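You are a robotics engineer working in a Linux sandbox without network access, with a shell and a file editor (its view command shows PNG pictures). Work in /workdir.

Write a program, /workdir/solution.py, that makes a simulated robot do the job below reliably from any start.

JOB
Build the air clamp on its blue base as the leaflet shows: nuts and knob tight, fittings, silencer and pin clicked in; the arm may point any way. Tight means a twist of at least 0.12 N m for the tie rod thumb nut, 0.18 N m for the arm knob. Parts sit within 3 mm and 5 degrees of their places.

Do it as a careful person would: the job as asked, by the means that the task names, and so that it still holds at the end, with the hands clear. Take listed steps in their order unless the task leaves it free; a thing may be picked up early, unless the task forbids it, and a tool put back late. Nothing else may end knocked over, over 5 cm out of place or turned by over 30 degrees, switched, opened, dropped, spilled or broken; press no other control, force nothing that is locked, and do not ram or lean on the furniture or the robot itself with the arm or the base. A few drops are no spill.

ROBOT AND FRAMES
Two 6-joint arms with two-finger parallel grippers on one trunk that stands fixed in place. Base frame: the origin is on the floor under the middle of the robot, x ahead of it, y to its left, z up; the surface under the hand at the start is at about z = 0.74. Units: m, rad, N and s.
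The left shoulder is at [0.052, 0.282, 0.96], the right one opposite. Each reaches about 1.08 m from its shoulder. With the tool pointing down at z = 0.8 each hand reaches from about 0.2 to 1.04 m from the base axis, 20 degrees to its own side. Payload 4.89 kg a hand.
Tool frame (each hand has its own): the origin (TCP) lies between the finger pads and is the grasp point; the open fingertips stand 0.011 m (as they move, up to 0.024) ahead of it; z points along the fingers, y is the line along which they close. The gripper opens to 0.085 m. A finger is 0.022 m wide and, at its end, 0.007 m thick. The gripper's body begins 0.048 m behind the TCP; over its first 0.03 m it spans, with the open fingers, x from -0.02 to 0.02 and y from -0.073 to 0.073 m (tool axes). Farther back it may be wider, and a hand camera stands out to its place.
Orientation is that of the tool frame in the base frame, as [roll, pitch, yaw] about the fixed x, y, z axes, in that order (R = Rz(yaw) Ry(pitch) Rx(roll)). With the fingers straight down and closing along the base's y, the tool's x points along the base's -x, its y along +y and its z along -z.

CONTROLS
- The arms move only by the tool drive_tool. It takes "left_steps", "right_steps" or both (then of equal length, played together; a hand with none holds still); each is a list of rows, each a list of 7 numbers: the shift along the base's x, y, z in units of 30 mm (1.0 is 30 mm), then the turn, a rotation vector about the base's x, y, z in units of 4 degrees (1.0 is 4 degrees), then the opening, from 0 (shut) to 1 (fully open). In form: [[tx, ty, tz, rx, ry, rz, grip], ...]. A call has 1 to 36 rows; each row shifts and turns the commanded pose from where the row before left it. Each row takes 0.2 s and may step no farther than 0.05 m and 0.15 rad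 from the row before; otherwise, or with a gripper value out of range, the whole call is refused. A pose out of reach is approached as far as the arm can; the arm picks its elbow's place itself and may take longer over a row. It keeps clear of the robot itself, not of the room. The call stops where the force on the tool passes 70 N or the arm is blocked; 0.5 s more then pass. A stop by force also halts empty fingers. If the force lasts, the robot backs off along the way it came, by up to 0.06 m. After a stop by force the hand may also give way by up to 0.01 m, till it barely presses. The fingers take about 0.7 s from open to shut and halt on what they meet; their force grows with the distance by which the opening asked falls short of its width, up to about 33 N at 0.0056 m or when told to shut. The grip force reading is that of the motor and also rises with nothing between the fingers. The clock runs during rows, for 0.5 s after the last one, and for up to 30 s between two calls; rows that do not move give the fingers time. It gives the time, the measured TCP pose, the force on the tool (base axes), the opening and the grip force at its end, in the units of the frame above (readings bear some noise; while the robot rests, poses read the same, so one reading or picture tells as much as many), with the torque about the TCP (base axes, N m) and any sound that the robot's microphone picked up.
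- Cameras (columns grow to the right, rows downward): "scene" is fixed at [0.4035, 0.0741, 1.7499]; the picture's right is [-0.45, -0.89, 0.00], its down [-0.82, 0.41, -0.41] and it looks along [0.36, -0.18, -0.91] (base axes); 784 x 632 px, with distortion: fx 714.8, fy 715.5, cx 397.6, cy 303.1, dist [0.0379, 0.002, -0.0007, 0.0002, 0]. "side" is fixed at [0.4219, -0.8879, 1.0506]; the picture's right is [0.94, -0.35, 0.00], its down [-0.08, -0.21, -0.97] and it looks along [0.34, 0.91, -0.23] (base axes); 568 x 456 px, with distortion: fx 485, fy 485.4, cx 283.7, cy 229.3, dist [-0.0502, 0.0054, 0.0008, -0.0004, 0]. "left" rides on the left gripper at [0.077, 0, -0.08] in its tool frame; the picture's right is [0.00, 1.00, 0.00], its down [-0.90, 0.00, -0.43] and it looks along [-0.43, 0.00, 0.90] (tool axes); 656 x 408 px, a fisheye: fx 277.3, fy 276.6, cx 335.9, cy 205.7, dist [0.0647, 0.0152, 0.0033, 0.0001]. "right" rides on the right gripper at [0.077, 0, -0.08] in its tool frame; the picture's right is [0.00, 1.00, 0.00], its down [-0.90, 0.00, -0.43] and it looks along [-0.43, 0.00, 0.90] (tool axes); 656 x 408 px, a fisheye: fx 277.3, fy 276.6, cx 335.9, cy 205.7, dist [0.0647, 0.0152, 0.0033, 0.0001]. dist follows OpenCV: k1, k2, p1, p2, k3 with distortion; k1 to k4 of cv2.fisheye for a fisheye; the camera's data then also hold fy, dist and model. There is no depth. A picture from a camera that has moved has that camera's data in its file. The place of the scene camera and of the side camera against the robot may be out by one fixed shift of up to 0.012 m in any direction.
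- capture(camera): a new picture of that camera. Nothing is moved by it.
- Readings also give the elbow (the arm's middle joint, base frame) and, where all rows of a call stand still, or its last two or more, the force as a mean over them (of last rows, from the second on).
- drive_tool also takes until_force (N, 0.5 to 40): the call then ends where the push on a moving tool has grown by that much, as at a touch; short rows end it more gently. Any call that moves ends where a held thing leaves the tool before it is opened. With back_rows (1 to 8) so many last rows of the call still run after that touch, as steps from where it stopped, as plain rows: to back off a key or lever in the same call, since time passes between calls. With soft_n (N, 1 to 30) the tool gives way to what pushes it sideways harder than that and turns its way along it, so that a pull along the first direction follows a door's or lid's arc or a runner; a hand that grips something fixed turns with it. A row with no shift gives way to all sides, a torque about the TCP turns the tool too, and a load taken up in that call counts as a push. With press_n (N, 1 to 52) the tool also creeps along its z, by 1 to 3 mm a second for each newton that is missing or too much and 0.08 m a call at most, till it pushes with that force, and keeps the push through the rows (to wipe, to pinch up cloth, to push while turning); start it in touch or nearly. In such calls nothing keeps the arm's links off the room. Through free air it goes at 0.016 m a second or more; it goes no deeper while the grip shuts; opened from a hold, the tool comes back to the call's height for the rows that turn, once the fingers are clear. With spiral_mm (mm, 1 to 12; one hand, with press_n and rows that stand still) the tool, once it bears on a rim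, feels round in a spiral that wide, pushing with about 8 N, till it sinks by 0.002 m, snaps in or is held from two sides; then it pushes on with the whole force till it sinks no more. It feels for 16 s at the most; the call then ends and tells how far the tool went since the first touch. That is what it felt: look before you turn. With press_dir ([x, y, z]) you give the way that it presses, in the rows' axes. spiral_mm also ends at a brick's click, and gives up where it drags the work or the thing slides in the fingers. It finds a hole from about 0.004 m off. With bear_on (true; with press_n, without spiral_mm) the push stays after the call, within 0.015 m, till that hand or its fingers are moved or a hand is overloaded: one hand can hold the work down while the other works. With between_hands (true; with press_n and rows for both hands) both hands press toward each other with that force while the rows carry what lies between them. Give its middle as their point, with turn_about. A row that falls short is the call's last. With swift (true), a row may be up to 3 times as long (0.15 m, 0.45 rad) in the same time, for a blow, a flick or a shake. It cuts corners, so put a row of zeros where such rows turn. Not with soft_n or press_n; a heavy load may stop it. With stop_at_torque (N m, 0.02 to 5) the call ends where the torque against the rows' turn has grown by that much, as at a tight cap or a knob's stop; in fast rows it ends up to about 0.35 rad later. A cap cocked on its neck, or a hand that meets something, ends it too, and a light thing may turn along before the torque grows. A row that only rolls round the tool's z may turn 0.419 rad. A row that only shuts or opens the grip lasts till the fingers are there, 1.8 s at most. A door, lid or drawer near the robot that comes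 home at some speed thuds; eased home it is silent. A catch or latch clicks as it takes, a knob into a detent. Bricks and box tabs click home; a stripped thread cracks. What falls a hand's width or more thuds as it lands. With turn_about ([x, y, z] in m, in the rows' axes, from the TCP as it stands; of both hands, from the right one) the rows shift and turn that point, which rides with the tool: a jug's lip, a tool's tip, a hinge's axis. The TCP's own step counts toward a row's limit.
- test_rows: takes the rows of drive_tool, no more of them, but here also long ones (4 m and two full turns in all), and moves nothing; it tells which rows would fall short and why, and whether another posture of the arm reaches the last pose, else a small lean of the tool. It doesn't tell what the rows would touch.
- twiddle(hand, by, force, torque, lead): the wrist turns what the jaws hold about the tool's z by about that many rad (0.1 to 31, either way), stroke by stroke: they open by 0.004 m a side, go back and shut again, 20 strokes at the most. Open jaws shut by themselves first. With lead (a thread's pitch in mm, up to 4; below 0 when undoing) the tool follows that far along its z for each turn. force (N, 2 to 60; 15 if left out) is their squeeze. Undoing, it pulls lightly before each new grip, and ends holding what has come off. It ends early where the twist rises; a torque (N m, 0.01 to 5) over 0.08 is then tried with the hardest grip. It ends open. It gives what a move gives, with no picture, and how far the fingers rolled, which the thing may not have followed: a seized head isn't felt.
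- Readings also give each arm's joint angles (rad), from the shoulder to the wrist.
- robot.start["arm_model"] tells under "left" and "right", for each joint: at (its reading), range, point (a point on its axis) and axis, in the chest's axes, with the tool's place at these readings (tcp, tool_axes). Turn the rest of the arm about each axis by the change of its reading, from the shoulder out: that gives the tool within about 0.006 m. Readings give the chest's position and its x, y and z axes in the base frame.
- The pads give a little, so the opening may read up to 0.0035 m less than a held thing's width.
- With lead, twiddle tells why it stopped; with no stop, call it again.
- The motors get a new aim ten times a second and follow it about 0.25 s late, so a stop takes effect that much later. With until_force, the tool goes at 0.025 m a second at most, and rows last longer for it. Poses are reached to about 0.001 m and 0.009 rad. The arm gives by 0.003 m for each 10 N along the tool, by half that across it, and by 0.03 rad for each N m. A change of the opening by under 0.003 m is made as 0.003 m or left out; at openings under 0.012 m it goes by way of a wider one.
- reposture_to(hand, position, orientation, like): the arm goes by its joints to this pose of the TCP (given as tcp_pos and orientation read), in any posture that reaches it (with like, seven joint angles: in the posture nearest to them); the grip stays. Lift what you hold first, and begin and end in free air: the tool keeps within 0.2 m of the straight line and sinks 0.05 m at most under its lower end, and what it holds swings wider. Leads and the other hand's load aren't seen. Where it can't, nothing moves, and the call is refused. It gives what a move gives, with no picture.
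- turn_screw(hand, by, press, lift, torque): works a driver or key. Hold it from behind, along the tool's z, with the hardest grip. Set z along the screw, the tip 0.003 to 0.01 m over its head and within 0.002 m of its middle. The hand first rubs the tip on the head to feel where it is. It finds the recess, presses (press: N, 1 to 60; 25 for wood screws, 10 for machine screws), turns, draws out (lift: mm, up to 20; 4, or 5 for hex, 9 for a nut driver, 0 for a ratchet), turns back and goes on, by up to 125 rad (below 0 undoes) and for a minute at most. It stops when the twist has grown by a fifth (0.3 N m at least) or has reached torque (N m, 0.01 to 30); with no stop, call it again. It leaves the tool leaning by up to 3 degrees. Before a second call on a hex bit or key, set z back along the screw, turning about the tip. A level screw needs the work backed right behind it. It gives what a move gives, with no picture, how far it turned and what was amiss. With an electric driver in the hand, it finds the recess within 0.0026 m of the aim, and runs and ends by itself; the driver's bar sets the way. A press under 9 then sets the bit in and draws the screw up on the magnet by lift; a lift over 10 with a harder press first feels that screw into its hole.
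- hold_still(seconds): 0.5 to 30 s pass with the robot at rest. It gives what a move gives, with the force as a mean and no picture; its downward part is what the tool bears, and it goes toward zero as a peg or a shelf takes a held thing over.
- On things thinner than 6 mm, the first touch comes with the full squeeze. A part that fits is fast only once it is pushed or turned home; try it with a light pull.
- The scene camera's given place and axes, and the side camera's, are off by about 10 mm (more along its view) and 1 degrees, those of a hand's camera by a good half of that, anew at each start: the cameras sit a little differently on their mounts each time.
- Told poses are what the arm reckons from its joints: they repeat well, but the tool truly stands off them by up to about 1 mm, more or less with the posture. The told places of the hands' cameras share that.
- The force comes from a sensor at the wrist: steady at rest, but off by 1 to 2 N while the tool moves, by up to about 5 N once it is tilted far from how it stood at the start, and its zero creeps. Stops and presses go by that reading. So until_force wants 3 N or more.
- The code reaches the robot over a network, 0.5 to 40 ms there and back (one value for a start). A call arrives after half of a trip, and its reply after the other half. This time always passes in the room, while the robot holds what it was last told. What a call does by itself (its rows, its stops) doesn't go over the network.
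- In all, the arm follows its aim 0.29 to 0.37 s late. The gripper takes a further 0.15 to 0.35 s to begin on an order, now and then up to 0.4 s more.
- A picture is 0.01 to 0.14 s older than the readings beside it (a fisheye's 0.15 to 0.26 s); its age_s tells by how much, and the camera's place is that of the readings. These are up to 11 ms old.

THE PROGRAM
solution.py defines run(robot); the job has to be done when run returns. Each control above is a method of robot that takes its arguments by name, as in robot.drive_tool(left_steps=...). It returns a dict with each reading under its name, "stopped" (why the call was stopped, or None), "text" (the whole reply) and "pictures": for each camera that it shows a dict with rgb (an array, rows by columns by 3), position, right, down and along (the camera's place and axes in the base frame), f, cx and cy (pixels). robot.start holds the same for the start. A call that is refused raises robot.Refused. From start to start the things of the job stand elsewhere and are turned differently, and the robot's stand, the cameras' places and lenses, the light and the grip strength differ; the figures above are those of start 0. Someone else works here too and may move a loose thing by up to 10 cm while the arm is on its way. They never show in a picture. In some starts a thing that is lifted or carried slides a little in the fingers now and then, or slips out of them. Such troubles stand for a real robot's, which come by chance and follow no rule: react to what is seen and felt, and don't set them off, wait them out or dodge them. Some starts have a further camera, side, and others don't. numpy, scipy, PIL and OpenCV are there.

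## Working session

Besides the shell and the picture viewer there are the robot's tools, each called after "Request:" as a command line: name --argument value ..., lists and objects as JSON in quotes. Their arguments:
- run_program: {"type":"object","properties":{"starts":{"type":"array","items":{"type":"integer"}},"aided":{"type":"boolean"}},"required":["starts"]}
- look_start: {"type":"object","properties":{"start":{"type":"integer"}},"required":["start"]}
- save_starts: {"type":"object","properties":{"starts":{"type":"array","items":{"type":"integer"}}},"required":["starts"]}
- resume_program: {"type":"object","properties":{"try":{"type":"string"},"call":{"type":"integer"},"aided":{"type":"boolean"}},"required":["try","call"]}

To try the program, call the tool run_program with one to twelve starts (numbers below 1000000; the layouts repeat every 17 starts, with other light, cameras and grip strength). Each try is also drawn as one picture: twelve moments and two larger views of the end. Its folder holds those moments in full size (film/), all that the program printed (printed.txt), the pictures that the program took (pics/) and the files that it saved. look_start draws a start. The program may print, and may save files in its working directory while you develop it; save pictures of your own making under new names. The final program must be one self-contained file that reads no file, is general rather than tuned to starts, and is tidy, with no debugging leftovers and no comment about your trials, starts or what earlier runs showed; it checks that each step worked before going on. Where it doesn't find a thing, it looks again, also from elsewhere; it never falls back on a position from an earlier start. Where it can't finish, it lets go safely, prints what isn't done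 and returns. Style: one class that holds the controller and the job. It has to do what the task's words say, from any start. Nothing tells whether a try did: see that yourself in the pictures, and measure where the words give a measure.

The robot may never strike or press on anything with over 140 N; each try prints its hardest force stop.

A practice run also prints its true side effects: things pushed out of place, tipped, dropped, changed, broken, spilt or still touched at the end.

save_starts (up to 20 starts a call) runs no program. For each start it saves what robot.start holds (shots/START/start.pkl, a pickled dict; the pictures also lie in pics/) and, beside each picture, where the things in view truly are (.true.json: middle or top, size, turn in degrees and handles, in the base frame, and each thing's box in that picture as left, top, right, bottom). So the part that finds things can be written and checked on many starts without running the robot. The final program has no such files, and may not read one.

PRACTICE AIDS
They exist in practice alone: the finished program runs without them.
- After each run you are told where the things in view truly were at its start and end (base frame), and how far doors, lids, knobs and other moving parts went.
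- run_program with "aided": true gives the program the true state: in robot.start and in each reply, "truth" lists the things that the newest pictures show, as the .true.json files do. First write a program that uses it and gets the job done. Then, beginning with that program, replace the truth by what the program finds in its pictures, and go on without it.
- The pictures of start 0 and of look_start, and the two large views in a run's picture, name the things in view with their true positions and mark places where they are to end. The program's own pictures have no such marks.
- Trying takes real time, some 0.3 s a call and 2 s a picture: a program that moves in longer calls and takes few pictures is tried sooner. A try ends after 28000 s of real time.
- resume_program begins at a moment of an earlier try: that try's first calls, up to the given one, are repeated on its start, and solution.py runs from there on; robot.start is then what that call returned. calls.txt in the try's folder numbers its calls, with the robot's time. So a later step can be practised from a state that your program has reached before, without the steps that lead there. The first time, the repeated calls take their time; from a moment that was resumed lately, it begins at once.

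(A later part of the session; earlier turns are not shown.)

```bash
cd /workdir; cat src/parts/d_find.py src/parts/e_plan.py; cat dv.py; cat src/collect.py
```

```text
    def calibrate(self, base, views):
        """Fits both cameras' mounts and the base's pose to views from all round the base."""
        def in_camera(view, point):
            eye, axes = self.camera(view)
            return (point - eye) @ axes

        def misses(unknown):
            self.errors['left'][:2], self.errors['right'][:2] = unknown[:12].reshape(2, 2, 3)
            seen = np.array([in_camera(view, np.r_[unknown[12:], TABLE]) for view in views]) - marks
            return np.r_[np.ravel(seen * (1, 1, 0.4)) / MM, unknown[:12] / 0.01]

        for reach, step in ((0.018, 0.002), (0.004, 0.001)):
            marks = []
            for view in views:
                self.things = [thing('base', base.place, base.axes)]
                self.search(self.things[0], [view], reach, step, rises=np.linspace(-reach, reach, 9))
                marks.append(in_camera(view, self.things[0].place))
            first = np.r_[self.errors['left'][:2].ravel(), self.errors['right'][:2].ravel(), base.place[:2]]
            best = least_squares(misses, first, loss='cauchy', x_scale=MM).x
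            misses(best)
            base.place[:2] = best[12:]
        self.things = [base]
        self.search(base, views, 0.001, 0.001, np.arange(-6, 7, 1.5))
        self.refine([base], views, reaches=(4, 4, 3, 2, 1.5), calibrate=True)

    # ---------------------------------------------------------------- finding things

    def nearest_views(self, item, views, count):
        """The views that show most of a thing from closest by."""
        points = item.model.skin[::1 + len(item.model.skin) // 30] @ item.axes.T + item.place
        worth = [self.visible(view, points, ()).mean() / np.linalg.norm(points.mean(0) - view.told_eye) ** 2
                 for view in views]
        return [views[index] for index in np.argsort(worth)[::-1][:count] if worth[index] > 0]

    def seeds(self, sign, foot, views, area, count):
        """The places where a map of the table, made from the views at the sign's height, shows it best."""
        colour, height, inner, outer = sign
        cell = 2 * MM
        xs, ys = (np.arange(low, high, 5 * cell) for low, high in area.T)
        coarse = np.stack(np.meshgrid(xs, ys, [foot + height * MM], indexing='ij'), -1).reshape(-1, 3)
        total, weights = 0, 1e-9
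        for view in views:
            rays = self.camera(view)[0] - coarse
            length = np.linalg.norm(rays, axis=1)
            weight = (np.maximum(rays[:, 2], 0) / length) ** 6 / length ** 4
            close = length < 0.6
            weight[close] *= self.visible(view, coarse[close], ())
            layers = np.c_[self.project(view, coarse), weight * close].reshape(len(xs), len(ys), 3)
            layers = cv2.resize(layers.astype(np.float32), None, fx=5, fy=5)
            total += colour_match(cv2.remap(view.tones, layers[..., :2], None, cv2.INTER_LINEAR), colour) * layers[..., 2]
            weights += layers[..., 2]
        span = np.arange(-(outer + 6) // 2, (outer + 6) // 2 + 1) * 2.0
        radius = np.hypot(*np.meshgrid(span, span))
        inside = (radius >= inner) & (radius <= outer)
        around = ~inside & (radius <= outer + 6)
        fit = cv2.filter2D(total / (weights + 1), -1, inside / inside.sum() - around / around.sum())
        peaks = np.argwhere((fit == cv2.dilate(fit, np.ones((outer // 2 + 5,) * 2))) & (fit > 0.04))
        peaks = peaks[np.argsort(-fit[tuple(peaks.T)])]
        places = np.c_[area[0] + (peaks - 2) * cell, np.full(len(peaks), foot)]
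        free = (place for place in places if self.gap(place + np.outer((4, height), MM * UP), self.things) > 0)
        return list(itertools.islice(free, count))

    @staticmethod
    def gap(points, things):
        """The least distance of some points from some things, taken without their bores."""
        filled = np.r_[np.ones(7), 0]
        return min([distance(other.model.table * filled, (points - other.place) @ other.axes).min()
                    for other in things], default=1.0)

    def borne_out(self, item, views):
        """How well the views bear out a thing: under 1 is too little."""
        edge, colour, count = self.scores(item, views)
        return float(min(edge[0] / 0.45, colour[0] / 0.3) * (1 + edge[0] + colour[0]) / 1.75) if count >= 12 else 0.0

    def find(self, kind, views, count=1, foot=TABLE, area=WORK_AREA):
        """Finds up to count further things of a kind that stand at this level, and adds them to the things."""
        candidates = []
        for place in self.seeds(SIGNS[kind], foot, views, area, 3 * count + 5):
            item = thing(kind, place)
            near = self.nearest_views(item, views, 5)
            if not near:
                continue
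            if item.model.period:
                self.search(item, near[:2], 0.009, 0.003, np.arange(0, item.model.period, 6))
            self.search(item, near, 0.005, 0.001, (-3, 0, 3) if item.model.period else (0,))
            self.refine([item], near, reaches=(2, 1.5))
            candidates.append((self.borne_out(item, near), item))
        found = []
        self.trace = sorted([round(c[0], 2) for c in candidates])[::-1]
        for worth, item in sorted(candidates, key=lambda candidate: -candidate[0]):
            body = item.model.skin @ item.axes.T + item.place
            if worth >= 1 and len(found) < count and self.gap(body[body[:, 2] > foot + 2 * MM], self.things) > -2 * MM:
                found.append(item)
                self.things.append(item)
        return found

    def find_leaflet(self, views):
        """Finds the leaflet, which leans back from the robot and must not be touched."""
        candidates = []
        for place in self.seeds(SIGNS['leaflet'], TABLE, views, WORK_AREA, 2):
            leaflet = thing('leaflet', place - (0.06, 0, 0), turn(-LEAFLET_LEAN, (0, 1, 0)), 'fixed')
            near = self.nearest_views(leaflet, views, 8)
            for step in (0.012, 0.012, 0.012, 0.012, 0.006, 0.003, 0.002):
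                self.search(leaflet, near, 4 * step, step, 400 * step * np.arange(-1, 2))
            self.refine([leaflet], near, reaches=(4, 3, 2))
            candidates.append((self.borne_out(leaflet, near), leaflet))
        worth, leaflet = max(candidates, key=lambda candidate: candidate[0], default=(0, None))
        self.trace = [c[0] for c in candidates]
        return [leaflet] if worth > 0.6 else []

    # ---------------------------------------------------------------- planning

    def obstacles(self, *without):
        """Points on all known things."""
        clouds = [points_of(item) for item in self.things if not any(item is other for other in without)]
        cloud = np.vstack(clouds + [np.zeros((0, 3))])
        return cloud[cloud[:, 2] > TABLE + MM]

    @staticmethod
    def clearance(hand, pose, opening, cloud, held=None):
        """The least gap (up to 0.02) that the arm, the hand and what it holds leave to the points and the table.

        The fingertips count as 4 mm shorter, as they are meant to work right over surfaces.
        """
        axes, solids, joints = tool_axes(pose), gripper_table(opening, 4 * MM), posture(hand, pose).joints
        local = (cloud - pose[:3]) @ axes
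        near = local[(abs(local - (0.025, 0, -0.09)) < (0.11, 0.095, 0.135)).all(1)]
        lowest = pose[2] + solids[:, :3] @ axes[2] - solids[:, 3:6] @ abs(axes[2])
        gaps = [0.02, distance(solids, near).min(initial=1), lowest.min() - TABLE + MM]
        balls = np.vstack([np.linspace(start, end, count) for start, end, count in zip(joints, joints[1:], (11, 5, 4))])
        high = cloud[cloud[:, 2] > balls[:, 2].min() - 0.07]
        gaps += [cdist(balls, high).min(initial=1) - 0.05, balls[:, 2].min() - TABLE - 0.05]
        if held:
            local = (local - held.offset) @ held.axes
            reach = held.item.model.radius + held.item.model.height + 0.02
            gaps.append(distance(held.item.model.table, local[(abs(local) < reach).all(1)]).min(initial=1))
            gaps.append((held.item.model.cloud @ held.axes.T + held.offset).dot(axes[2]).min() + pose[2] - TABLE)
        return min(gaps)

    def route(self, hand, goal, opening=None):
        """Stations to the goal: up, across and down, at the least height that keeps clear of all things."""
        start, cloud = self.pose(hand), self.obstacles(self.held and self.held.item)
        openings = {round(self.opening(hand), 3), round(opening or self.opening(hand), 3)}
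        best = (-1, None)
        for back, height in itertools.product((0, 0.1), np.arange(min(start[2], goal[2]), 1.1, 0.025)):
            first, last = (raised(pose, max(height - pose[2], 0)) for pose in (start, goal))
            detour = [(first + last) / 2 - (back, 0, 0, 0, 0)] if back else []
            stations, worst = [start, first, *detour, last, goal], 0
            for pose in (pose for leg in zip(stations, stations[1:]) for pose in between(*leg, 0.012, 6)):
                pose = drawn_in(hand, pose)
                from_ends = min(np.linalg.norm((pose - end)[:3]) for end in (start, goal))
                gap = min(self.clearance(hand, pose, width, cloud, self.held) for width in openings)
                upright = min(np.linalg.norm((pose - end) * (1, 1, 0, MM, MM)) for end in (start, goal)) < MM
                wanted = 1.5 * MM if upright else min(0.015, 2 * MM + 0.3 * from_ends)
                worst = min(worst, gap - wanted, 0 if within_reach(hand, pose) else -1)
                if worst <= best[0]:
                    break
            if worst > best[0]:
                best = (worst, stations)
            if worst == 0:
                break
        self.note('route', best[0])
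        if best[0] < -4 * MM:
            raise Unfinished(f'the {hand} hand has no free way')
        return best[1]

    @staticmethod
    def grip_poses(hand, item, hold, tilt, rise):
        """The poses for a grip that the arm reaches, also when raised by rise; each with its cost, best first."""
        options, period = [], item.model.period or 15
        for yaw in np.arange(0, 360, period) + (heading(item) + hold.yaw if item.model.period else 0):
            pose = unwound(hand, grip_pose(hold, item.place, yaw, tilt))
            if within_reach(hand, raised(pose, rise)) and within_reach(hand, pose):
                arm = posture(hand, raised(pose, rise))
                options.append((0.6 * (arm.roll / 120) ** 2 + 15 * max(arm.stretch - 0.78, 0), pose))
        return sorted(options, key=lambda option: option[0])

    def cheapest(self, hand, options, opening, cloud, rises, fall=0):
        """The option that is best once its clearance on the way down counts: (cost, pose, height left to fall)."""
        best = (np.inf, None, 0)
        for cost, pose in options:
            if cost >= best[0]:
                break
            for short in np.arange(0, fall + MM / 2, 2 * MM):
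                if self.clearance(hand, raised(pose, short), opening, cloud) > (4 if short else 1.5) * MM:
                    gap = min(self.clearance(hand, raised(pose, rise), opening, cloud) for rise in rises if rise >= short)
                    cost += max(0, 5 - gap / MM) * 0.5 + short / 0.02
                    if gap > 1.5 * MM and cost < best[0]:
                        best = (cost, pose, short)
                    break
        return best

    def plan(self, item, target=None, top=0.0, fall=0.0, hands=tuple(SIDE), tilts=TILTS):
        """The best hand, grip and tilt to take a part with, and to bring it to the target from top above it."""
        cloud, others = self.obstacles(), self.obstacles(item)
        options, best = [], None
        for hand, hold, tilt in itertools.product(hands, GRIPS[item.kind], tilts):
            takes = self.grip_poses(hand, item, hold, tilt, 0.015)
            puts = self.grip_poses(hand, target, hold, tilt, top + 4 * MM) if target and takes else [(0, None)]
            cost = abs(tilt) / (2 if item.kind in ('nut', 'knob') and top else 15) + 0.3 * (hand != self.at_work)
            if takes and puts:
                options.append((cost + takes[0][0] + puts[0][0], cost, hand, hold, takes, puts))
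        for least, cost, hand, hold, takes, puts in sorted(options, key=lambda option: option[0]):
            if best and least >= best.cost:
                break
            take = self.cheapest(hand, takes, hold.width + SPARE_OPENING, cloud, (0, 0.012, 0.03))
            put = (0, None, 0)
            if target and take[0] < np.inf:
                put = self.cheapest(hand, puts, hold.width + 0.008, others, np.arange(0, top + 0.012, 0.008), fall)
            cost += take[0] + put[0]
            if cost < (best.cost if best else np.inf):
                best = SimpleNamespace(cost=cost, hand=hand, hold=hold, take=take[1], put=put[1], short=put[2])
        return best

import numpy as np, cv2, pickle, glob, sys, time, types, importlib.util
np.set_printoptions(precision=2, suppress=True, linewidth=200)
def source(): return ''.join(open(f).read() for f in sorted(glob.glob('/workdir/src/parts/*.py')))
open('/tmp/job_now.py','w').write(source())
sp=importlib.util.spec_from_file_location('job','/tmp/job_now.py'); J=importlib.util.module_from_spec(sp); sp.loader.exec_module(J)
from t1 import truth
SETS={0:'runs/027_start0',**{i:f'runs/028_start{i}' for i in (1,2,3,4,5,6,10,14)}}
NAMES={'tie rod thumb nut':'nut','cylinder gasket':'gasket','buffer ring':'buffer ring','cylinder barrel':'barrel','piston rod':'piston rod','piston ring':'piston ring','cylinder head':'head','rod bush':'bush','rod wiper':'wiper','clamp arm':'arm','arm knob':'knob'}
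def builder(s=0):
    return J.ClampBuilder(types.SimpleNamespace(start=pickle.load(open(f'shots/{s%17}/start.pkl','rb'))))
def load(s):
    b=builder(s); V=[]
    for k,p in enumerate(pickle.load(open(SETS[s]+'/my_views.pkl','rb'))):
        p['rgb']=cv2.imread(f'{SETS[s]}/my_{k}.png')[...,::-1]; v=b.make_view(p['hand'],p,p['now']); v.tag=p['tag']; v.k=k; V.append(v)
    return b,V
def true_thing(t):
    k=NAMES[t['name']]; yaw=t['yaw']-(90 if k in('gasket','barrel','head') else 0); R=J.turn(yaw)
    p=np.r_[t['centre'][:2],t['foot_top_z'][0]]
    return J.thing(k,p,R)
def overlay(b,v,items,scale=3,box=None,rot=True,plain=False,centre=None):
    im=cv2.resize(np.clip(v.image[...,::-1],0,255).astype(np.uint8),None,fx=scale,fy=scale,interpolation=cv2.INTER_CUBIC); U=[]
    for it in items:
        P,u,n=b.seen_edges(v,it); U.append(u)
        if not plain:
            for q in (u+.5)*scale-.5: cv2.circle(im,(int(q[0]*16),int(q[1]*16)),14,(255,0,255),-1,cv2.LINE_AA,4)
    if box:
        it=items[0]; c=b.project(v,it.place+it.axes[:,2]*it.model.height/2 if centre is None else centre)*scale
        x=int(np.clip(c[0]-box[0]/2,0,im.shape[1]-box[0])); y=int(np.clip(c[1]-box[1]/2,0,im.shape[0]-box[1])); im=im[y:y+box[1],x:x+box[0]]
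    return np.ascontiguousarray(im[::-1,::-1] if rot else im)
def grid(ims,cols):
    ims=list(ims)
    while len(ims)%cols: ims.append(np.zeros_like(ims[0]))
    return np.vstack([np.hstack(ims[i:i+cols]) for i in range(0,len(ims),cols)])
import numpy as np, cv2, pickle, time
from scipy.spatial.transform import Rotation as Rot
SIDE = {'left': 1, 'right': -1}
CAMERA_PLACE = np.array([0.077, 0, -0.0795])
def frame(pose):
    cy, sy, ct, st = np.cos(np.radians(pose[3])), np.sin(np.radians(pose[3])), np.cos(np.radians(pose[4])), np.sin(np.radians(pose[4]))
    return np.array([[-cy * ct, -sy, cy * st], [-sy * ct, cy, sy * st], [-st, 0, -ct]])
def arm(hand, pose):
    s = SIDE[hand]; M = frame(pose); z = M[:, 2]
    v = pose[:3] - 0.242 * z - [0.06, 0.42 * s, 0.96]
    a = np.arctan2(v[1], v[0]) + s * np.arcsin(0.1333 / np.hypot(v[0], v[1]))
    e = np.array([np.cos(a), np.sin(a), 0]); t = np.array([-e[1], e[0], 0])
    a5 = np.cross(z, t); a5 /= np.linalg.norm(a5); q = v - 0.0997 * a5
    return np.hypot(q @ e, q[2]), -t @ M[:, 0], e
class C:
    def __init__(s, robot):
        s.robot = robot; s.now = robot.start; s.views = []
    def pose(s, h):
        M = Rot.from_euler('xyz', s.now[h + '_orientation']).as_matrix(); q = s.now[h + '_joint angles']
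        yaw = np.degrees(np.arctan2(-M[0, 1], M[1, 1])); near = -SIDE[h] * np.degrees(q[0] - q[6])
        return np.r_[s.now[h + '_tcp_pos'], near + (yaw - near + 180) % 360 - 180, np.degrees(np.arctan2(-M[2, 0], -M[2, 2]))]
    def reach(s, h, pose):
        pose = np.array(pose, float)
        for _ in range(8):
            sp, _, e = arm(h, pose)
            if sp < 0.8005: break
            pose[:3] -= e * (sp - 0.8)
        return pose
    def move(s, h, goal, grip=1.0):
        a = s.pose(h); goal = s.reach(h, goal); d = goal - a
        n = int(max(np.linalg.norm(d[:3]) / 0.04, np.linalg.norm(d[3:]) / 7.5)) + 1
        p, R = a[:3], Rot.from_euler('xyz', s.now[h + '_orientation']); rows = []
        for i in range(1, n + 1):
            q = s.reach(h, a + d * i / n); Q = Rot.from_matrix(frame(q))
            rows.append([float(x) for x in np.r_[(q[:3] - p) / 0.03, (Q * R.inv()).as_rotvec(degrees=True) / 4, grip]]); p, R = q[:3], Q
        rows += [[0] * 6 + [grip]] * 2
        for i in range(0, len(rows), 36):
            s.now = s.robot.drive_tool(**{h + '_steps': rows[i:i + 36]})
            if s.now['stopped']: print('STOP', s.now['stopped'])
        if np.linalg.norm(s.pose(h)[:3] - goal[:3]) > 0.003: raise SystemExit(f'short {h} {goal.round(3)} {s.pose(h).round(3)}')
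    def snap(s, h, tag):
        r = s.robot.capture(camera=h); p = dict(r['pictures'][h]); k = len(s.views)
        cv2.imwrite(f'my_{k}.png', p.pop('rgb')[..., ::-1])
        p.update(hand=h, tag=tag, now={k: v for k, v in s.now.items() if k.startswith(h)}, truth=r.get('truth')); s.views.append(p)
    def eye(s, h, eye, yaw, tilt, tag):
        pose = np.r_[eye, yaw, tilt]; pose[:3] -= frame(pose) @ CAMERA_PLACE
        s.move(h, pose); s.snap(h, tag)
def base_y(start):
    p = start['pictures']['scene']; im = p['rgb'].astype(float)
    m = cv2.morphologyEx(((im[..., 2] > 1.6 * im[..., 0] + 5) & (im[..., 2] > 1.25 * im[..., 1])).astype(np.uint8), cv2.MORPH_CLOSE, np.ones((5, 5)))
    n, l, st, c = cv2.connectedComponentsWithStats(m)
    K = np.array([[p['f'], 0, p['cx']], [0, p['fy'], p['cy']], [0, 0, 1]])
    u = cv2.undistortPoints(c[1:].reshape(-1, 1, 2), K, np.array(p['dist'])).reshape(-1, 2)
    v = np.c_[u, np.ones(len(u))] @ np.array([p['right'], p['down'], p['along']]); P = p['position'] + v * ((0.76 - p['position'][2]) / v[:, 2])[:, None]
    return P[np.argmax(st[1:, 4] * (abs(P[:, 0] - 0.847) < 0.075) * (abs(P[:, 1] + 0.05) < 0.19)), 1]
def run(robot):
    c = C(robot); t0 = time.time(); B = np.array([0.847, base_y(robot.start), 0.766])
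    c.move('right', [0.5, -0.58, 1.0, 0, 0])
    for h in ('left', 'right'):
        s = SIDE[h]
        for y in (0.52, 0.37, 0.22, 0.07): c.eye(h, [0.67, y * s, 1.01], 0, 0, 'survey')
        for y in (0.07, 0.22, 0.37, 0.52): c.eye(h, [0.91, y * s, 1.03], -150 * s, -15, 'survey')
        head = np.degrees(np.arctan2(B[1] - 0.42 * s, B[0] - 0.06)) + 9 * s
        for yaw, tilt, z in ((-150, -25, 1.0), (-95, -5, 0.98), (-50, 15, 0.96), (0, 25, 0.94), (0, 0, 0.98), (50, 15, 0.96), (95, -5, 0.98), (150, -25, 1.0)):
            yaw = head + yaw * s; back = (z - B[2]) * np.tan(np.radians(tilt + 15))
            c.eye(h, [B[0] - back * np.cos(np.radians(yaw)), B[1] - back * np.sin(np.radians(yaw)), z], yaw, tilt, 'cal')
        c.move(h, [0.5, 0.58 * s, 1.0, 0, 0])
    pickle.dump(c.views, open('my_views.pkl', 'wb')); print('real', time.time() - t0)
```

```bash
cd /workdir; cat devfull.py; cat u5.py; cat u9.py; ls runs; cat mont.py
```

```text
import numpy as np, cv2, pickle
from scipy.spatial.transform import Rotation as Rot

DOWN = Rot.from_matrix([[-1, 0, 0], [0, 1, 0], [0, 0, -1]])
def down(yaw=0.0, pitch=0.0):
    return Rot.from_euler('z', yaw, degrees=True) * Rot.from_euler('y', -pitch, degrees=True) * DOWN

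class Dev:
    def __init__(s, robot):
        s.r = robot; s.last = robot.start; s.grip = {h: min(1.0, robot.start[h + '_opening'] / 0.085) for h in ('left', 'right')}; s.n = 0
    def pose(s, h):
        return np.array(s.last[h + '_tcp_pos']), Rot.from_euler('xyz', s.last[h + '_orientation'])
    def move(s, h, p=None, R=None, grip=None, step=0.04, astep=0.13, still=0, **kw):
        p0, R0 = s.pose(h)
        p = p0 if p is None else np.array(p, float); R = R0 if R is None else R
        if grip is not None: s.grip[h] = grip
        rv = (R * R0.inv()).as_rotvec(); d = p - p0
        n = max(1, int(np.ceil(max(np.linalg.norm(d) / step, np.linalg.norm(rv) / astep))))
        rows = [list(d / n / 0.03) + list(np.degrees(rv) / n / 4) + [s.grip[h]]] * n + [[0] * 6 + [s.grip[h]]] * still
        while rows:
            s.last = s.r.drive_tool(**{h + '_steps': [[float(x) for x in r] for r in rows[:36]]}, **kw); rows = rows[36:]
            if s.last['stopped']: break
        return s.last
    def show(s, h, tag=''):
        l = s.last
        print(tag, l['time'], l[h + '_tcp_pos'], l[h + '_orientation'], 'F', l[h + '_ft_force'], 'T', l[h + '_ft_torque'], 'o', l[h + '_opening'], l[h + '_gripper_force'], (l['stopped'] or '')[:70])
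    def snap(s, cam, name):
        r = s.r.capture(camera=cam); p = dict(r['pictures'][cam])
        if cam in ('left', 'right'):
            src = r if cam + '_tcp_pos' in r else s.last
            p['tcp'] = src[cam + '_tcp_pos']; p['rpy'] = src[cam + '_orientation']; p['opening'] = src[cam + '_opening']
        cv2.imwrite(f'my_{name}.png', p['rgb'][..., ::-1])
        q = {k: v for k, v in p.items() if k != 'rgb'}
        pickle.dump(q, open(f'my_{name}.pkl', 'wb'))
        return r
    def cam_at(s, h, c, R, **kw):
        return s.move(h, np.array(c) - R.apply([0.077, 0, -0.08]), R, **kw)
def span(h,p,R):
    s=1 if h=='left' else -1
    M=R.as_matrix(); z=M[:,2]
    B=np.array([0.06,0.42*s,0.96]); W=np.array(p)-0.242*z; v=W-B
    a=np.arctan2(v[1],v[0])+s*np.arcsin(0.1333/np.hypot(v[0],v[1]))
    e=np.array([np.cos(a),np.sin(a),0]); t=np.array([-np.sin(a),np.cos(a),0])
    a5=np.cross(z,t); a5/=np.linalg.norm(a5)
    q=v-0.0997*a5
    y0=np.cross(a5,z)
    roll=np.arctan2(np.cross(y0,M[:,1])@z,y0@M[:,1])
    return np.hypot(q@e,q[2]),np.degrees(roll)

def tip(w):
    return 0.024 - 0.05715 * (1 - np.sqrt(1 - (w / 2 / 0.05715 - 0.1) ** 2))
def fine(d, h, p, R, n=3, tol=0.0003):
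    for i in range(n):
        e = d.pose(h)[0] - p
        if np.linalg.norm(e) < tol and (d.pose(h)[1] * R.inv()).magnitude() < 0.005: break
        d.move(h, p, R, still=1)
    print('   fine err', np.round((d.pose(h)[0] - p) * 1000, 2), np.round((d.pose(h)[1] * R.inv()).as_rotvec() * 1000, 1))
def go(d, h, p, R, grip=None, z=0.93):
    p0 = d.pose(h)[0]
    if p0[2] < z - 0.005: d.move(h, [p0[0], p0[1], z], step=0.02)
    d.move(h, [p[0], p[1], max(z, p[2])], R, grip=grip)
    d.move(h, p, R, step=0.02)
def tail(d):
    print('   TEXT', [l for l in d.last['text'].split('\n') if not l.startswith(('left_', 'right_', 'chest', 'time', 'left joints', 'right joints'))])

def pick(d, h, c, yaw, tilt, w, low, force=1.0, z=0.93, op=0.012):
    """c: part's bottom centre; low: height of the fingertips' lowest corner over it."""
    R = down(yaw, tilt); t = np.radians(tilt); c = np.array(c, float)
    tipc = c + [0, 0, low + 0.010 * abs(np.sin(t))]
    tipc = tipc + down(yaw).apply([-1, 0, 0]) * 0.006 * np.sin(t)
    p = tipc - R.apply([0, 0, tip(w)])
    print('pick span', span(h, p, R))
    go(d, h, p + [0, 0, 0.02], R, grip=(w + op) / 0.085, z=z); d.move(h, p, R, step=0.01); fine(d, h, p, R, 2, 0.0005)
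    d.move(h, grip=max(0, w - 0.006 * force) / 0.085, still=2); d.show(h, 'gripped')
    p0, R0 = d.pose(h); off = R0.inv().apply(c - p0); off[1] = 0
    return off
def put(d, h, off, yaw, tilt, xy, ztop, zseat, name, z=0.93, f=5, lift=True, err=(0, 0)):
    R = down(yaw, tilt); xy = np.array(xy) + err
    p = np.r_[xy, ztop + 0.003] - R.apply(off); print('put span', span(h, p, R))
    go(d, h, p, R, z=max(z, p[2] + 0.005)); fine(d, h, p, R); d.snap(h, name + '0'); d.show(h, 'hover')
    q = np.r_[xy, zseat] - R.apply(off); q[:2] = d.pose(h)[0][:2]
    d.move(h, q, d.pose(h)[1], step=0.004, until_force=f); d.show(h, 'down')
    print('   bottom at', round(d.pose(h)[0][2] + R.apply(off)[2], 4), 'top', ztop, 'seat', zseat)
def release(d, h, name, up=0.93):
    d.move(h, grip=min(1, (d.last[h + '_opening'] + 0.008) / 0.085), still=2); tail(d)
    p = d.pose(h)[0]; d.move(h, [p[0], p[1], max(up, p[2] + 0.03)], step=0.02); d.snap(h, name + '1')

BR = [0.8643, -0.06]; BL = [0.8637, -0.0595]
def where(d, name, near, cam='scene'):
    T = [t for t in d.r.capture(camera=cam)['truth'] if t['name'] == name]
    t = min(T, key=lambda t: np.hypot(t['centre'][0] - near[0], t['centre'][1] - near[1])) if T else None
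    print('   WHERE', t and {k: t[k] for k in ('name', 'centre', 'yaw', 'tilt', 'foot_top_z')}); return t
def resume(robot):
    d = Dev(robot)
    for h in ('left', 'right'):
        if robot.start[h + '_gripper_force'] > 8: d.grip[h] = max(0, robot.start[h + '_opening'] - 0.006) / 0.085
    return d
def swing(d, h, c, deg, step=7.5, dz=0.0, **kw):
    p, R = d.pose(h); n = int(np.ceil(abs(deg) / step)); rows = []; c = np.r_[c[:2], 0]
    for i in range(n):
        q = c + Rot.from_euler('z', deg / n, degrees=True).apply(p - c) + [0, 0, dz / n]
        rows.append([float(x) for x in list((q - p) / 0.03) + [0, 0, deg / n / 4, d.grip[h]]]); p = q
    while rows:
        d.last = d.r.drive_tool(**{h + '_steps': rows[:36]}, **kw); rows = rows[36:]
        if d.last['stopped']: break

def press(d, h, f, n=8, **kw):
    d.last = d.r.drive_tool(**{h + '_steps': [[0] * 6 + [d.grip[h]]] * n}, press_n=f, press_dir=[0, 0, -1], **kw); d.show(h, f'press {f}'); tail(d)
def tug(d, h):
    d.move(h, d.pose(h)[0] + [0, 0, 0.008], step=0.001, until_force=4); d.show(h, 'tug')
from dv import *
ims=[]; OUT={}
for s in eval(sys.argv[1]):
    b,V=load(s); t0=time.time()
    p=b.seeds(J.SIGNS['base'],.74,[v for v in V if v.tag=='survey'],J.WORK_AREA,3)
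    base=J.thing('base',p[0]+[.0187,0,0]); b.things=[base]
    W=[v for v in V if len(b.seen_edges(v,base)[0])>90 and np.linalg.norm(v.told_eye-base.place)<0.45]
    b.calibrate(base,W)
    e0={h:b.errors[h].copy() for h in J.SIDE}
    print(s,len(W),base.place*1000,round(J.heading(base),2),'L',b.errors['left'][2]*1000,'R',b.errors['right'][2]*1000,round(b.misfit,3),round(time.time()-t0,1))
    T=[true_thing(t) for t in truth(s)]; L=[]
    for kind,n,foot in (('gasket',2,.754),('head',1,.74),('arm',1,.74),('buffer ring',2,.74),('piston ring',1,.74),('silencer',1,.761),('fitting',2,.761),('piston rod',1,.74),('bush',1,.74),('barrel',1,.74),('knob',1,.74),('wiper',1,.74),('pin',1,.74),('nut',4,.74)):
        F=b.find(kind,V,n,foot); E=[]
        for f in F:
            c=[t for t in T if t.kind==kind]
            if c:
                t=min(c,key=lambda t:np.linalg.norm(t.place-f.place)); E.append(np.linalg.norm(t.place-f.place)*1000+abs(J.wrap(J.heading(f)-J.heading(t),f.model.period) if f.model.period else 0))
        L.append(f"{kind[:6]}{'' if len(F)==n else ' MISSING'} {max(E,default=0):.1f} {b.trace[n-1:n+1]}")
    print('   ',' '.join(L),round(time.time()-t0))
    b.refine([t for t in b.things if t.kind not in('piston rod','knob','fitting','silencer','pin')],V,reaches=(2,1.5,1.5),calibrate=True)
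    print('    ',base.place*1000,round(J.heading(base),2),*[((b.errors[h]-e0[h])*1000).ravel().round(1) for h in J.SIDE],round(b.misfit,3))
    pickle.dump((b.errors,[(t.kind,t.place,t.axes) for t in b.things]),open(f'/tmp/found{s}.pkl','wb'))
from dv import *
LEAF={0:(1.031,-.139,-1),1:(1.045,.089,-5.7),2:(1.045,-.066,-3.3),3:(1.076,.037,0),4:(1.056,-.057,1.7),5:(1.055,-.239,-3.6),6:(.985,-.045,-1),10:(1.032,-.098,0),14:(1.025,-.014,.6)}
def world(s):
    b=builder(s); T=[true_thing(t) for t in truth(s)]; G=[t for t in T if t.kind=='gasket']
    if s in LEAF:
        F=[J.thing(*t) for t in pickle.load(open(f'/tmp/found{s}.pkl','rb'))[1]]; base=F[0]; T+=[t for t in F if t.kind in('pin','fitting','silencer')]
        sil=[t for t in T if t.kind=='silencer'][0]; l=LEAF[s]
        X=[J.thing('fitting rack',[sil.place[0],sil.place[1]+.06,.74],J.turn(90),'fixed'),J.thing('leaflet',[l[0],l[1],.74],J.turn(l[2])@J.turn(-57,(0,1,0)),'fixed')]
    else:
        base=J.thing('base',[.864,round((G[0].place[1]-0.305)/.01)*.01,.74]); X=[]
    base.state='fixed'; b.base=base
    b.things=[base,J.thing('gasket rack',np.r_[(G[0].place+G[1].place)[:2]/2,.74],state='fixed')]+X+T
    return b
if __name__=='__main__':
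  for s in eval(sys.argv[1]):
    b=world(s); L=[]; t0=time.time(); side=1 if b.base.place[1]<0.02 else -1; u=J.turn(100*side)[:,0]
    for st in J.STEPS:
        C=[t for t in b.things if t.kind==st.kind and t.state=='loose']
        if not C: continue
        tg=J.thing(st.kind,b.base.place+st.at)
        if st.kind=='arm': tg.axes=J.turn(100*side); tg.place+=0.029*u
        if st.kind=='pin': tg.place+=0.061*u
        P=[(b.plan(c,tg,st.top,st.fall),c) for c in C]; ok=[p for p in P if p[0]]
        if ok:
            p,c=min(ok,key=lambda p:p[0].cost); L.append(f"{st.kind[:4]}:{p.hand[0]}{p.take[4]:.0f}/{p.take[3]:.0f}>{p.put[3]:.0f}"+(f"v{p.short*1000:.0f}" if p.short else '')+(f" c{p.cost:.0f}" if p.cost>4 else '')); b.at_work=p.hand
        else:
            c=C[0]; p=b.plan(c); L.append(f"{st.kind.upper()}@{c.place[:2].round(2)}h{J.heading(c):.0f}"+(f" RELAY {p.hand[0]}{p.take[4]:.0f}" if p else ' NONE'))
        c.place,c.axes,c.state=tg.place,tg.axes,'built'
        if st.kind=='nut': c.place=c.place-[0,0,.006]
    print(s,b.base.place[1].round(2),' '.join(L),round(time.time()-t0),flush=True)
002_start0
003_start0
004_start0
005_start0
006_start0
007_start0
008_start0
009_start0
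010_start0
011_start1
012_start0
013_start0
014_start0
015_start0
016_start0
017_start0
018_start0
019_start0
020_start0
021_start0
022_start0
023_start0
024_start0
025_start0
026_start0
026_start1
026_start2
026_start3
026_start4
026_start5
027_start0
028_start1
028_start10
028_start14
028_start2
028_start3
028_start4
028_start5
028_start6
import sys,cv2,numpy as np
def mont(files,out,cols=2,scale=1.0,crop=None,rot=True):
    ims=[]
    for f in files:
        im=cv2.imread(f)
        if crop: im=im[crop[1]:crop[3],crop[0]:crop[2]]
        if rot: im=im[::-1,::-1]
        im=cv2.resize(im,None,fx=scale,fy=scale,interpolation=cv2.INTER_CUBIC)
        im=np.ascontiguousarray(im); cv2.putText(im,f.split('/')[-1],(5,15),0,0.5,(0,0,255),1)
        ims.append(im)
    while len(ims)%cols: ims.append(np.zeros_like(ims[0]))
    cv2.imwrite(out,np.vstack([np.hstack(ims[i:i+cols]) for i in range(0,len(ims),cols)]))
```

View /workdir/start0/pics/000_scene.png

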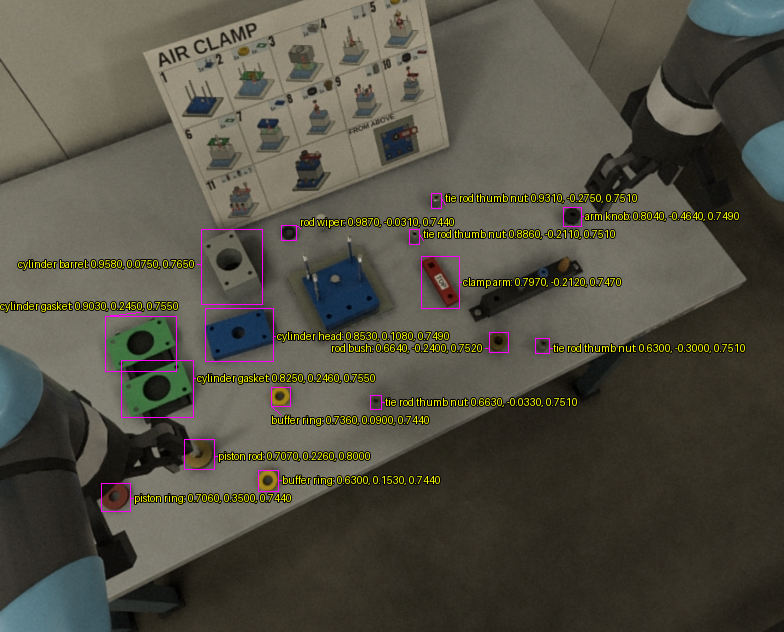

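```bash
cd /workdir; for r in 012 013 016 017 018 019 020 021 022 023 024; do echo "=== $r"; awk '/^def run/,0' runs/${r}_start0/solution.py | cut -c1-260; done
```

```text
=== 012
def run(robot):
    d = Dev(robot); h = 'right'
    off = pick(d, h, [0.736, 0.0905, 0.74], 0, 0, 0.028, 0.001)
    put(d, h, off, 90, 0, BR, 0.772, 0.764, 'ring'); release(d, h, 'ring')
    d.move(h, [0.7, -0.4, 0.95], down())
    h = 'left'
    off = pick(d, h, [0.8245, 0.2468, 0.754], -91.7, 22, 0.054, -0.007)
    put(d, h, off, -90, 22, BL, 0.851, 0.764, 'gask'); release(d, h, 'gask')
    c, yaw = [0.9573, 0.075, 0.74], 1.7
    for i in range(3):
        off = pick(d, h, c, yaw, 22, 0.054, 0.022, op=0.02)
        d.move(h, d.pose(h)[0] + [0, 0, 0.125], step=0.03); d.show(h, 'lifted')
        if not d.last['stopped']: break
        d.move(h, [0.7, 0.3, 0.95], grip=1); t = where(d, 'cylinder barrel', c)
        if t['tilt'] > 5: return
        c, yaw = t['centre'][:2] + [0.74], (t['yaw'] + 90) % 180 - 90
    put(d, h, off, -90, 22, BL, 0.851, 0.766, 'barrel', z=0.90, f=8); where(d, 'cylinder barrel', BL); release(d, h, 'barrel')
    off = pick(d, h, [0.7065, 0.2265, 0.74], -30, 22, 0.014, 0.075, op=0.02)
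    put(d, h, off, -30, 22, BL, 0.852, 0.770, 'rod', z=0.97, f=8); release(d, h, 'rod', 0.96)
    where(d, 'piston rod', BL)
=== 013
def run(robot):
    d = resume(robot); h = 'left'
    off = pick(d, h, [0.706, 0.3503, 0.74], -30, 22, 0.036, 0.001)
    put(d, h, off, -30, 22, BL, 0.895, 0.825, 'pring', z=0.95, f=4); where(d, 'piston ring', BL); release(d, h, 'pring', 0.96); where(d, 'piston ring', BL)
    off = pick(d, h, [0.63, 0.153, 0.74], -30, 22, 0.028, 0.001, z=0.96)
    put(d, h, off, -30, 22, BL, 0.895, 0.825, 'bring', z=0.95, f=4); where(d, 'buffer ring', BL); release(d, h, 'bring', 0.96); where(d, 'buffer ring', BL)
    off = pick(d, h, [0.903, 0.245, 0.754], -90, 22, 0.054, -0.004, z=0.96)
    put(d, h, off, -90, 22, BL, 0.895, 0.823, 'gask', z=0.95); where(d, 'cylinder gasket', BL); release(d, h, 'gask', 0.96); where(d, 'cylinder gasket', BL)
    off = pick(d, h, [0.853, 0.108, 0.74], -98, 22, 0.054, 0.003, z=0.96)
    put(d, h, off, -90, 22, BL, 0.895, 0.820, 'head', z=0.95, f=6); where(d, 'cylinder head', BL); release(d, h, 'head', 0.96); where(d, 'cylinder head', BL)
=== 016
def run(robot):
    d = resume(robot); h = 'right'
    for i in range(3):
        d.last = robot.twiddle(hand=h, by=15, force=15, torque=0.16, lead=1.0); d.show(h, 'tw'); tail(d); where(d, 'tie rod thumb nut', BL, h)
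        print([k for k in d.last if not k.startswith(('left', 'right', 'chest'))], d.last['right_joint angles'] if 'right_joint angles' in d.last else '')
=== 017
def run(robot):
    d = resume(robot); h = 'right'
    d.move(h, d.pose(h)[0] + [0, 0, 0.08])
    off = pick(d, h, [0.987, -0.031, 0.74], 62, 33, 0.024, 0.001, z=0.97)
    put(d, h, off, 62, 33, BR, 0.895, 0.846, 'wiper', z=0.97, f=6); tail(d); where(d, 'rod wiper', BL, h); release(d, h, 'wiper', 0.96); where(d, 'rod wiper', BL, h)
    off = pick(d, h, [0.797, -0.212, 0.74], 1, 0, 0.022, 0.002, z=0.96)
    off = off + down(1).inv().apply([0.030, 0.0005, 0]) * [1, 0, 0]
    put(d, h, off, 121, 0, [0.8635, -0.0603], 0.895, 0.864, 'arm', z=0.95, f=4); tail(d); where(d, 'clamp arm', BL, h); where(d, 'piston rod', BL, h)
=== 018
def run(robot):
    d = resume(robot); h = 'right'
    release(d, h, 'arm', 0.97)
    off = pick(d, h, [0.804, -0.464, 0.74], 21, 0, 0.026, 0.006, z=0.97)
    put(d, h, off, 0, 0, [0.8637, -0.0603], 0.895, 0.880, 'knob', z=0.97, f=4); tail(d); where(d, 'arm knob', BL, h)
    for i in range(5):
        d.last = robot.twiddle(hand=h, by=12, force=15, torque=0.24, lead=1.25); d.show(h, 'tw'); tail(d); where(d, 'arm knob', BL, h); where(d, 'clamp arm', BL, h)
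        if d.last['stopped']: break
=== 019
def run(robot):
    d = resume(robot); h = 'right'; A = np.array([0.8637, -0.0603])
    swing(d, h, A, -201); d.show(h); where(d, 'clamp arm', BL, h); where(d, 'piston rod', BL, h)
    release(d, h, 'arm', 0.97)
    off = pick(d, h, [0.804, -0.464, 0.74], 21, 0, 0.026, 0.006, z=0.97)
    u = np.array([np.cos(np.radians(100)), np.sin(np.radians(100))]); R = down(-80, 60)
    p = np.r_[A + u * 0.055, 0.872] - R.apply([0, 0, 0.023])
    d.move('left', p + np.r_[u * 0.03, 0.06], R, grip=0.05 / 0.085); d.move('left', p, R, step=0.01); d.move('left', grip=0.025 / 0.085, still=2); d.show('left'); d.snap('left', 'fork')
    put(d, h, off, 0, 0, A, 0.895, 0.880, 'knob', z=0.97, f=4); tail(d); where(d, 'arm knob', BL, h)
    for i in range(5):
        d.last = robot.twiddle(hand=h, by=20, force=15, torque=0.28, lead=1.25); d.show(h, 'tw'); d.show('left'); tail(d); where(d, 'arm knob', BL, h); where(d, 'clamp arm', BL, 'left')
        if d.last['stopped']: break
=== 020
def run(robot):
    d = resume(robot); h = 'right'
    d.move(h, d.pose(h)[0] + [0, 0, 0.06]); d.move('left', grip=0.5, still=2); d.move('left', d.pose('left')[0] + [0, 0.03, 0.08]); d.move('left', [0.6, 0.4, 1.0], down())
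    seen = set()
    for k, (c, R) in enumerate([([0.68, -0.35, 0.87], down(0, 10)), ([0.63, -0.35, 0.82], down(0, 30)), ([0.89, -0.19, 0.87], down(50, 30))]):
        go(d, h, np.array(c) - R.apply([0.077, 0, -0.08]), R, grip=1, z=0.95) if k != 1 else d.move(h, [0.685, -0.35, 0.82], R)
        r = d.snap(h, f'v{k}')
        for t in r['truth']:
            if t['name'] not in seen or 'fit' in t['name']: print(t) if t['name'] in ('air fitting', 'pressure pin') or 'silen' in t['name'] else 0
            seen.add(t['name'])
        if k == 1: break
    print(seen)
=== 021
def run(robot):
    d = resume(robot); h = 'right'
    for y, dy, name, w in ((-0.39, 0, 'sil', 0.013), (-0.31, 0.034, 'f1', 0.015), (-0.35, -0.034, 'f2', 0.015)):
        off = pick(d, h, [0.724, y, 0.761], 0, 20, w, 0.012, z=0.86)
        d.move(h, d.pose(h)[0] + [0, 0, 0.02], step=0.002, until_force=15); d.show(h, 'pulled'); tail(d)
        put(d, h, off, 0, 20, [BR[0] - 0.051, BR[1] + dy], 0.767, 0.755, name, z=0.86, f=4); push(d, h, off, name); d.snap(h, name + 'in')
        d.move(h, d.pose(h)[0] + [0, 0, 0.012], step=0.001, until_force=d.last[h + '_ft_force'][2] + 4); d.show(h, 'tug'); tail(d)
        release(d, h, name, 0.86)
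=== 022
def run(robot):
    d = resume(robot); h = 'right'; d.grip[h] = 0
    for f in (8, 14, 20, 28):
        press(d, h, f)
    tug(d, h); release(d, h, 'sil', 0.86)
    off = pick(d, h, [0.724, -0.31, 0.761], 0, 20, 0.015, 0.012, z=0.86); d.move(h, d.pose(h)[0] + [0, 0, 0.02], step=0.01, grip=0)
    put(d, h, off, 0, 20, [BR[0] - 0.051 + 0.0015, BR[1] + 0.034 + 0.001], 0.767, 0.755, 'f1', z=0.86, f=4)
    press(d, h, 28, 4, spiral_mm=3); tug(d, h); where(d, 'air fitting', BR, h); release(d, h, 'f1', 0.86)
    print(d.last.keys())
=== 023
def run(robot):
    d = resume(robot); h = 'right'
    print(d.last["right joints allow a turn about the tool's z of"], d.last['right_joint angles'])
    off = pick(d, h, [0.968, -0.084, 0.74], 62, 25, 0.016, 0.027, z=0.97); d.grip[h] = 0
    put(d, h, off, 62, 25, [0.8527, 0.001], 0.883, 0.85, 'pin', z=0.97, f=4); where(d, 'pressure pin', BR, h)
    for f in (8, 14, 20, 26):
        press(d, h, f)
        if 'snap' in d.last['text']: print({k: v for k, v in d.last.items() if k.startswith('he')}); break
    where(d, 'pressure pin', BR, h); release(d, h, 'pin', 0.97); where(d, 'pressure pin', BR, h)
=== 024
def run(robot):
    d = resume(robot); h = 'right'
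    off = pick(d, h, [0.968, -0.084, 0.74], 62, 25, 0.016, 0.027, z=0.97); d.grip[h] = 0
    put(d, h, off, 62, 25, [0.8527, 0.001], 0.883, 0.85, 'pin', z=0.97, f=4); where(d, 'pressure pin', BR, h)
    for f in (8, 14, 20, 26):
        press(d, h, f)
        if 'snap' in d.last['text']: print({k: v for k, v in d.last.items() if k.startswith('he')}); break
    where(d, 'pressure pin', BR, h); release(d, h, 'pin', 0.97); where(d, 'pressure pin', BR, h)
```

```bash
cd /workdir; cat t1.py | head -30; ls runs/024_start0 runs/024_start0/film | head -50; cat runs/024_start0/printed.txt | cut -c1-400 | head -60
```

```text
from lib import *
import json,glob,pickle
np.set_printoptions(precision=3,suppress=True,linewidth=200)
def truth(i):
    th={}
    for f in glob.glob(f'shots/{i}/pics/*.true.json'):
        for t in json.load(open(f))['things']:
            th[(t['name'],tuple(t['centre']))]=t
    return list(th.values())
if __name__=='__main__':
  for i in range(17):
    s=pickle.load(open(f'shots/{i}/start.pkl','rb')); T=truth(i)
    p=s['pictures']['scene']; im=p['rgb'].astype(float)
    m=((im[...,2]>1.6*im[...,0]+5)&(im[...,2]>1.25*im[...,1])).astype(np.uint8)
    m=cv2.morphologyEx(m,cv2.MORPH_CLOSE,np.ones((5,5)))
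    n,l,st,c=cv2.connectedComponentsWithStats(m)
    o=np.argsort(-st[1:,4])[:2]+1
    P=hit(p,c[o],0.755)
    hd=[t for t in T if t['name']=='cylinder head'][0]['centre']
    b=P[0]+(np.array(hd)-P[1])
    ys,xs=np.nonzero(l==o[0]); Q=hit(p,np.c_[xs,ys],0.76)[:,:2]
    r=cv2.minAreaRect((Q*1000).astype(np.float32))
    D=lambda q:(np.hypot(q[0]-.06,q[1]-.42),np.hypot(q[0]-.06,q[1]+.42))
    print(i,'base',b[:2],'err',(np.array(hd)-P[1])[:2],np.round(r[1]),round((r[2]+45)%90-45),'D',np.array(D(b+[0.018,0,0])),'far:',[(t['name'][-6:],round(min(D(t['centre'])),3)) for t in T if min(D(t['centre']))>0.90])
  m=s['arm_model']['left']; P=np.array(m['point']); print(P, np.linalg.norm(np.diff(P,axis=0),axis=1))
runs/024_start0:
calls.txt
film
film.png
my_pin0.pkl
my_pin0.png
my_pin1.pkl
my_pin1.png
pics
printed.txt
solution.py

runs/024_start0/film:
00_774s.png
01_774s.png
02_774s.png
03_816s.png
04_816s.png
05_816s.png
06_816s.png
07_816s.png
08_816s.png
09_856s.png
10_856s.png
11_856s.png
pick span (np.float64(0.7832270437214576), np.float64(-52.34109917355319))
   fine err [-0.24 -0.    0.76] [-1.4  2.4 -2.8]
gripped 833.6 [0.9642, -0.0907, 0.7938] [3.141, 0.434, -2.063] F [-1.3, 0.0, -0.4] T [0.01, -0.16, -0.04] o 0.0155 23.5 
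put span (np.float64(0.722571452918496), np.float64(-45.07143061999908))
   fine err [0.47 0.11 0.32] [ 1.7 -4.6  6. ]
hover 842.1 [0.8495, -0.0058, 0.9401] [-3.138, 0.44, -2.052] F [-1.7, 0.0, -0.6] T [0.0, -0.2, -0.06] o 0.0155 23.8 
down 844.9 [0.8499, -0.0063, 0.9115] [-3.138, 0.44, -2.052] F [-1.5, 0.2, 0.5] T [-0.04, -0.22, -0.07] o 0.0155 23.8 stopped in row 10 (right hand): the force on the tool changed by as mu
   bottom at 0.8577 top 0.883 seat 0.85
   WHERE {'name': 'pressure pin', 'centre': [0.854, 0.001, 0.878], 'yaw': -155.0, 'tilt': 0, 'foot_top_z': [0.858, 0.899]}
press 8 847.2 [0.8497, -0.006, 0.911] [-3.133, 0.444, -2.051] F [-1.6, -0.7, 7.5] T [-0.02, -0.26, -0.07] o 0.0155 23.6 
   TEXT ['stops so far: 1']
press 14 849.6 [0.8503, -0.0059, 0.9103] [-3.133, 0.448, -2.049] F [-2.2, 0.2, 13.6] T [0.08, -0.26, -0.06] o 0.0155 23.6 
   TEXT ['stops so far: 1']
press 20 851.9 [0.8498, -0.0058, 0.9092] [-3.128, 0.454, -2.047] F [-2.3, -0.4, 19.9] T [0.11, -0.34, -0.07] o 0.0155 23.8 
   TEXT ['heard: snap', 'stops so far: 1']
{'heard': 'snap'}
   WHERE {'name': 'pressure pin', 'centre': [0.854, 0.001, 0.876], 'yaw': -155.0, 'tilt': 1, 'foot_top_z': [0.856, 0.897]}
   TEXT ['stops so far: 1']
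   WHERE {'name': 'pressure pin', 'centre': [0.855, 0.001, 0.877], 'yaw': -155.0, 'tilt': 0, 'foot_top_z': [0.857, 0.898]}
```

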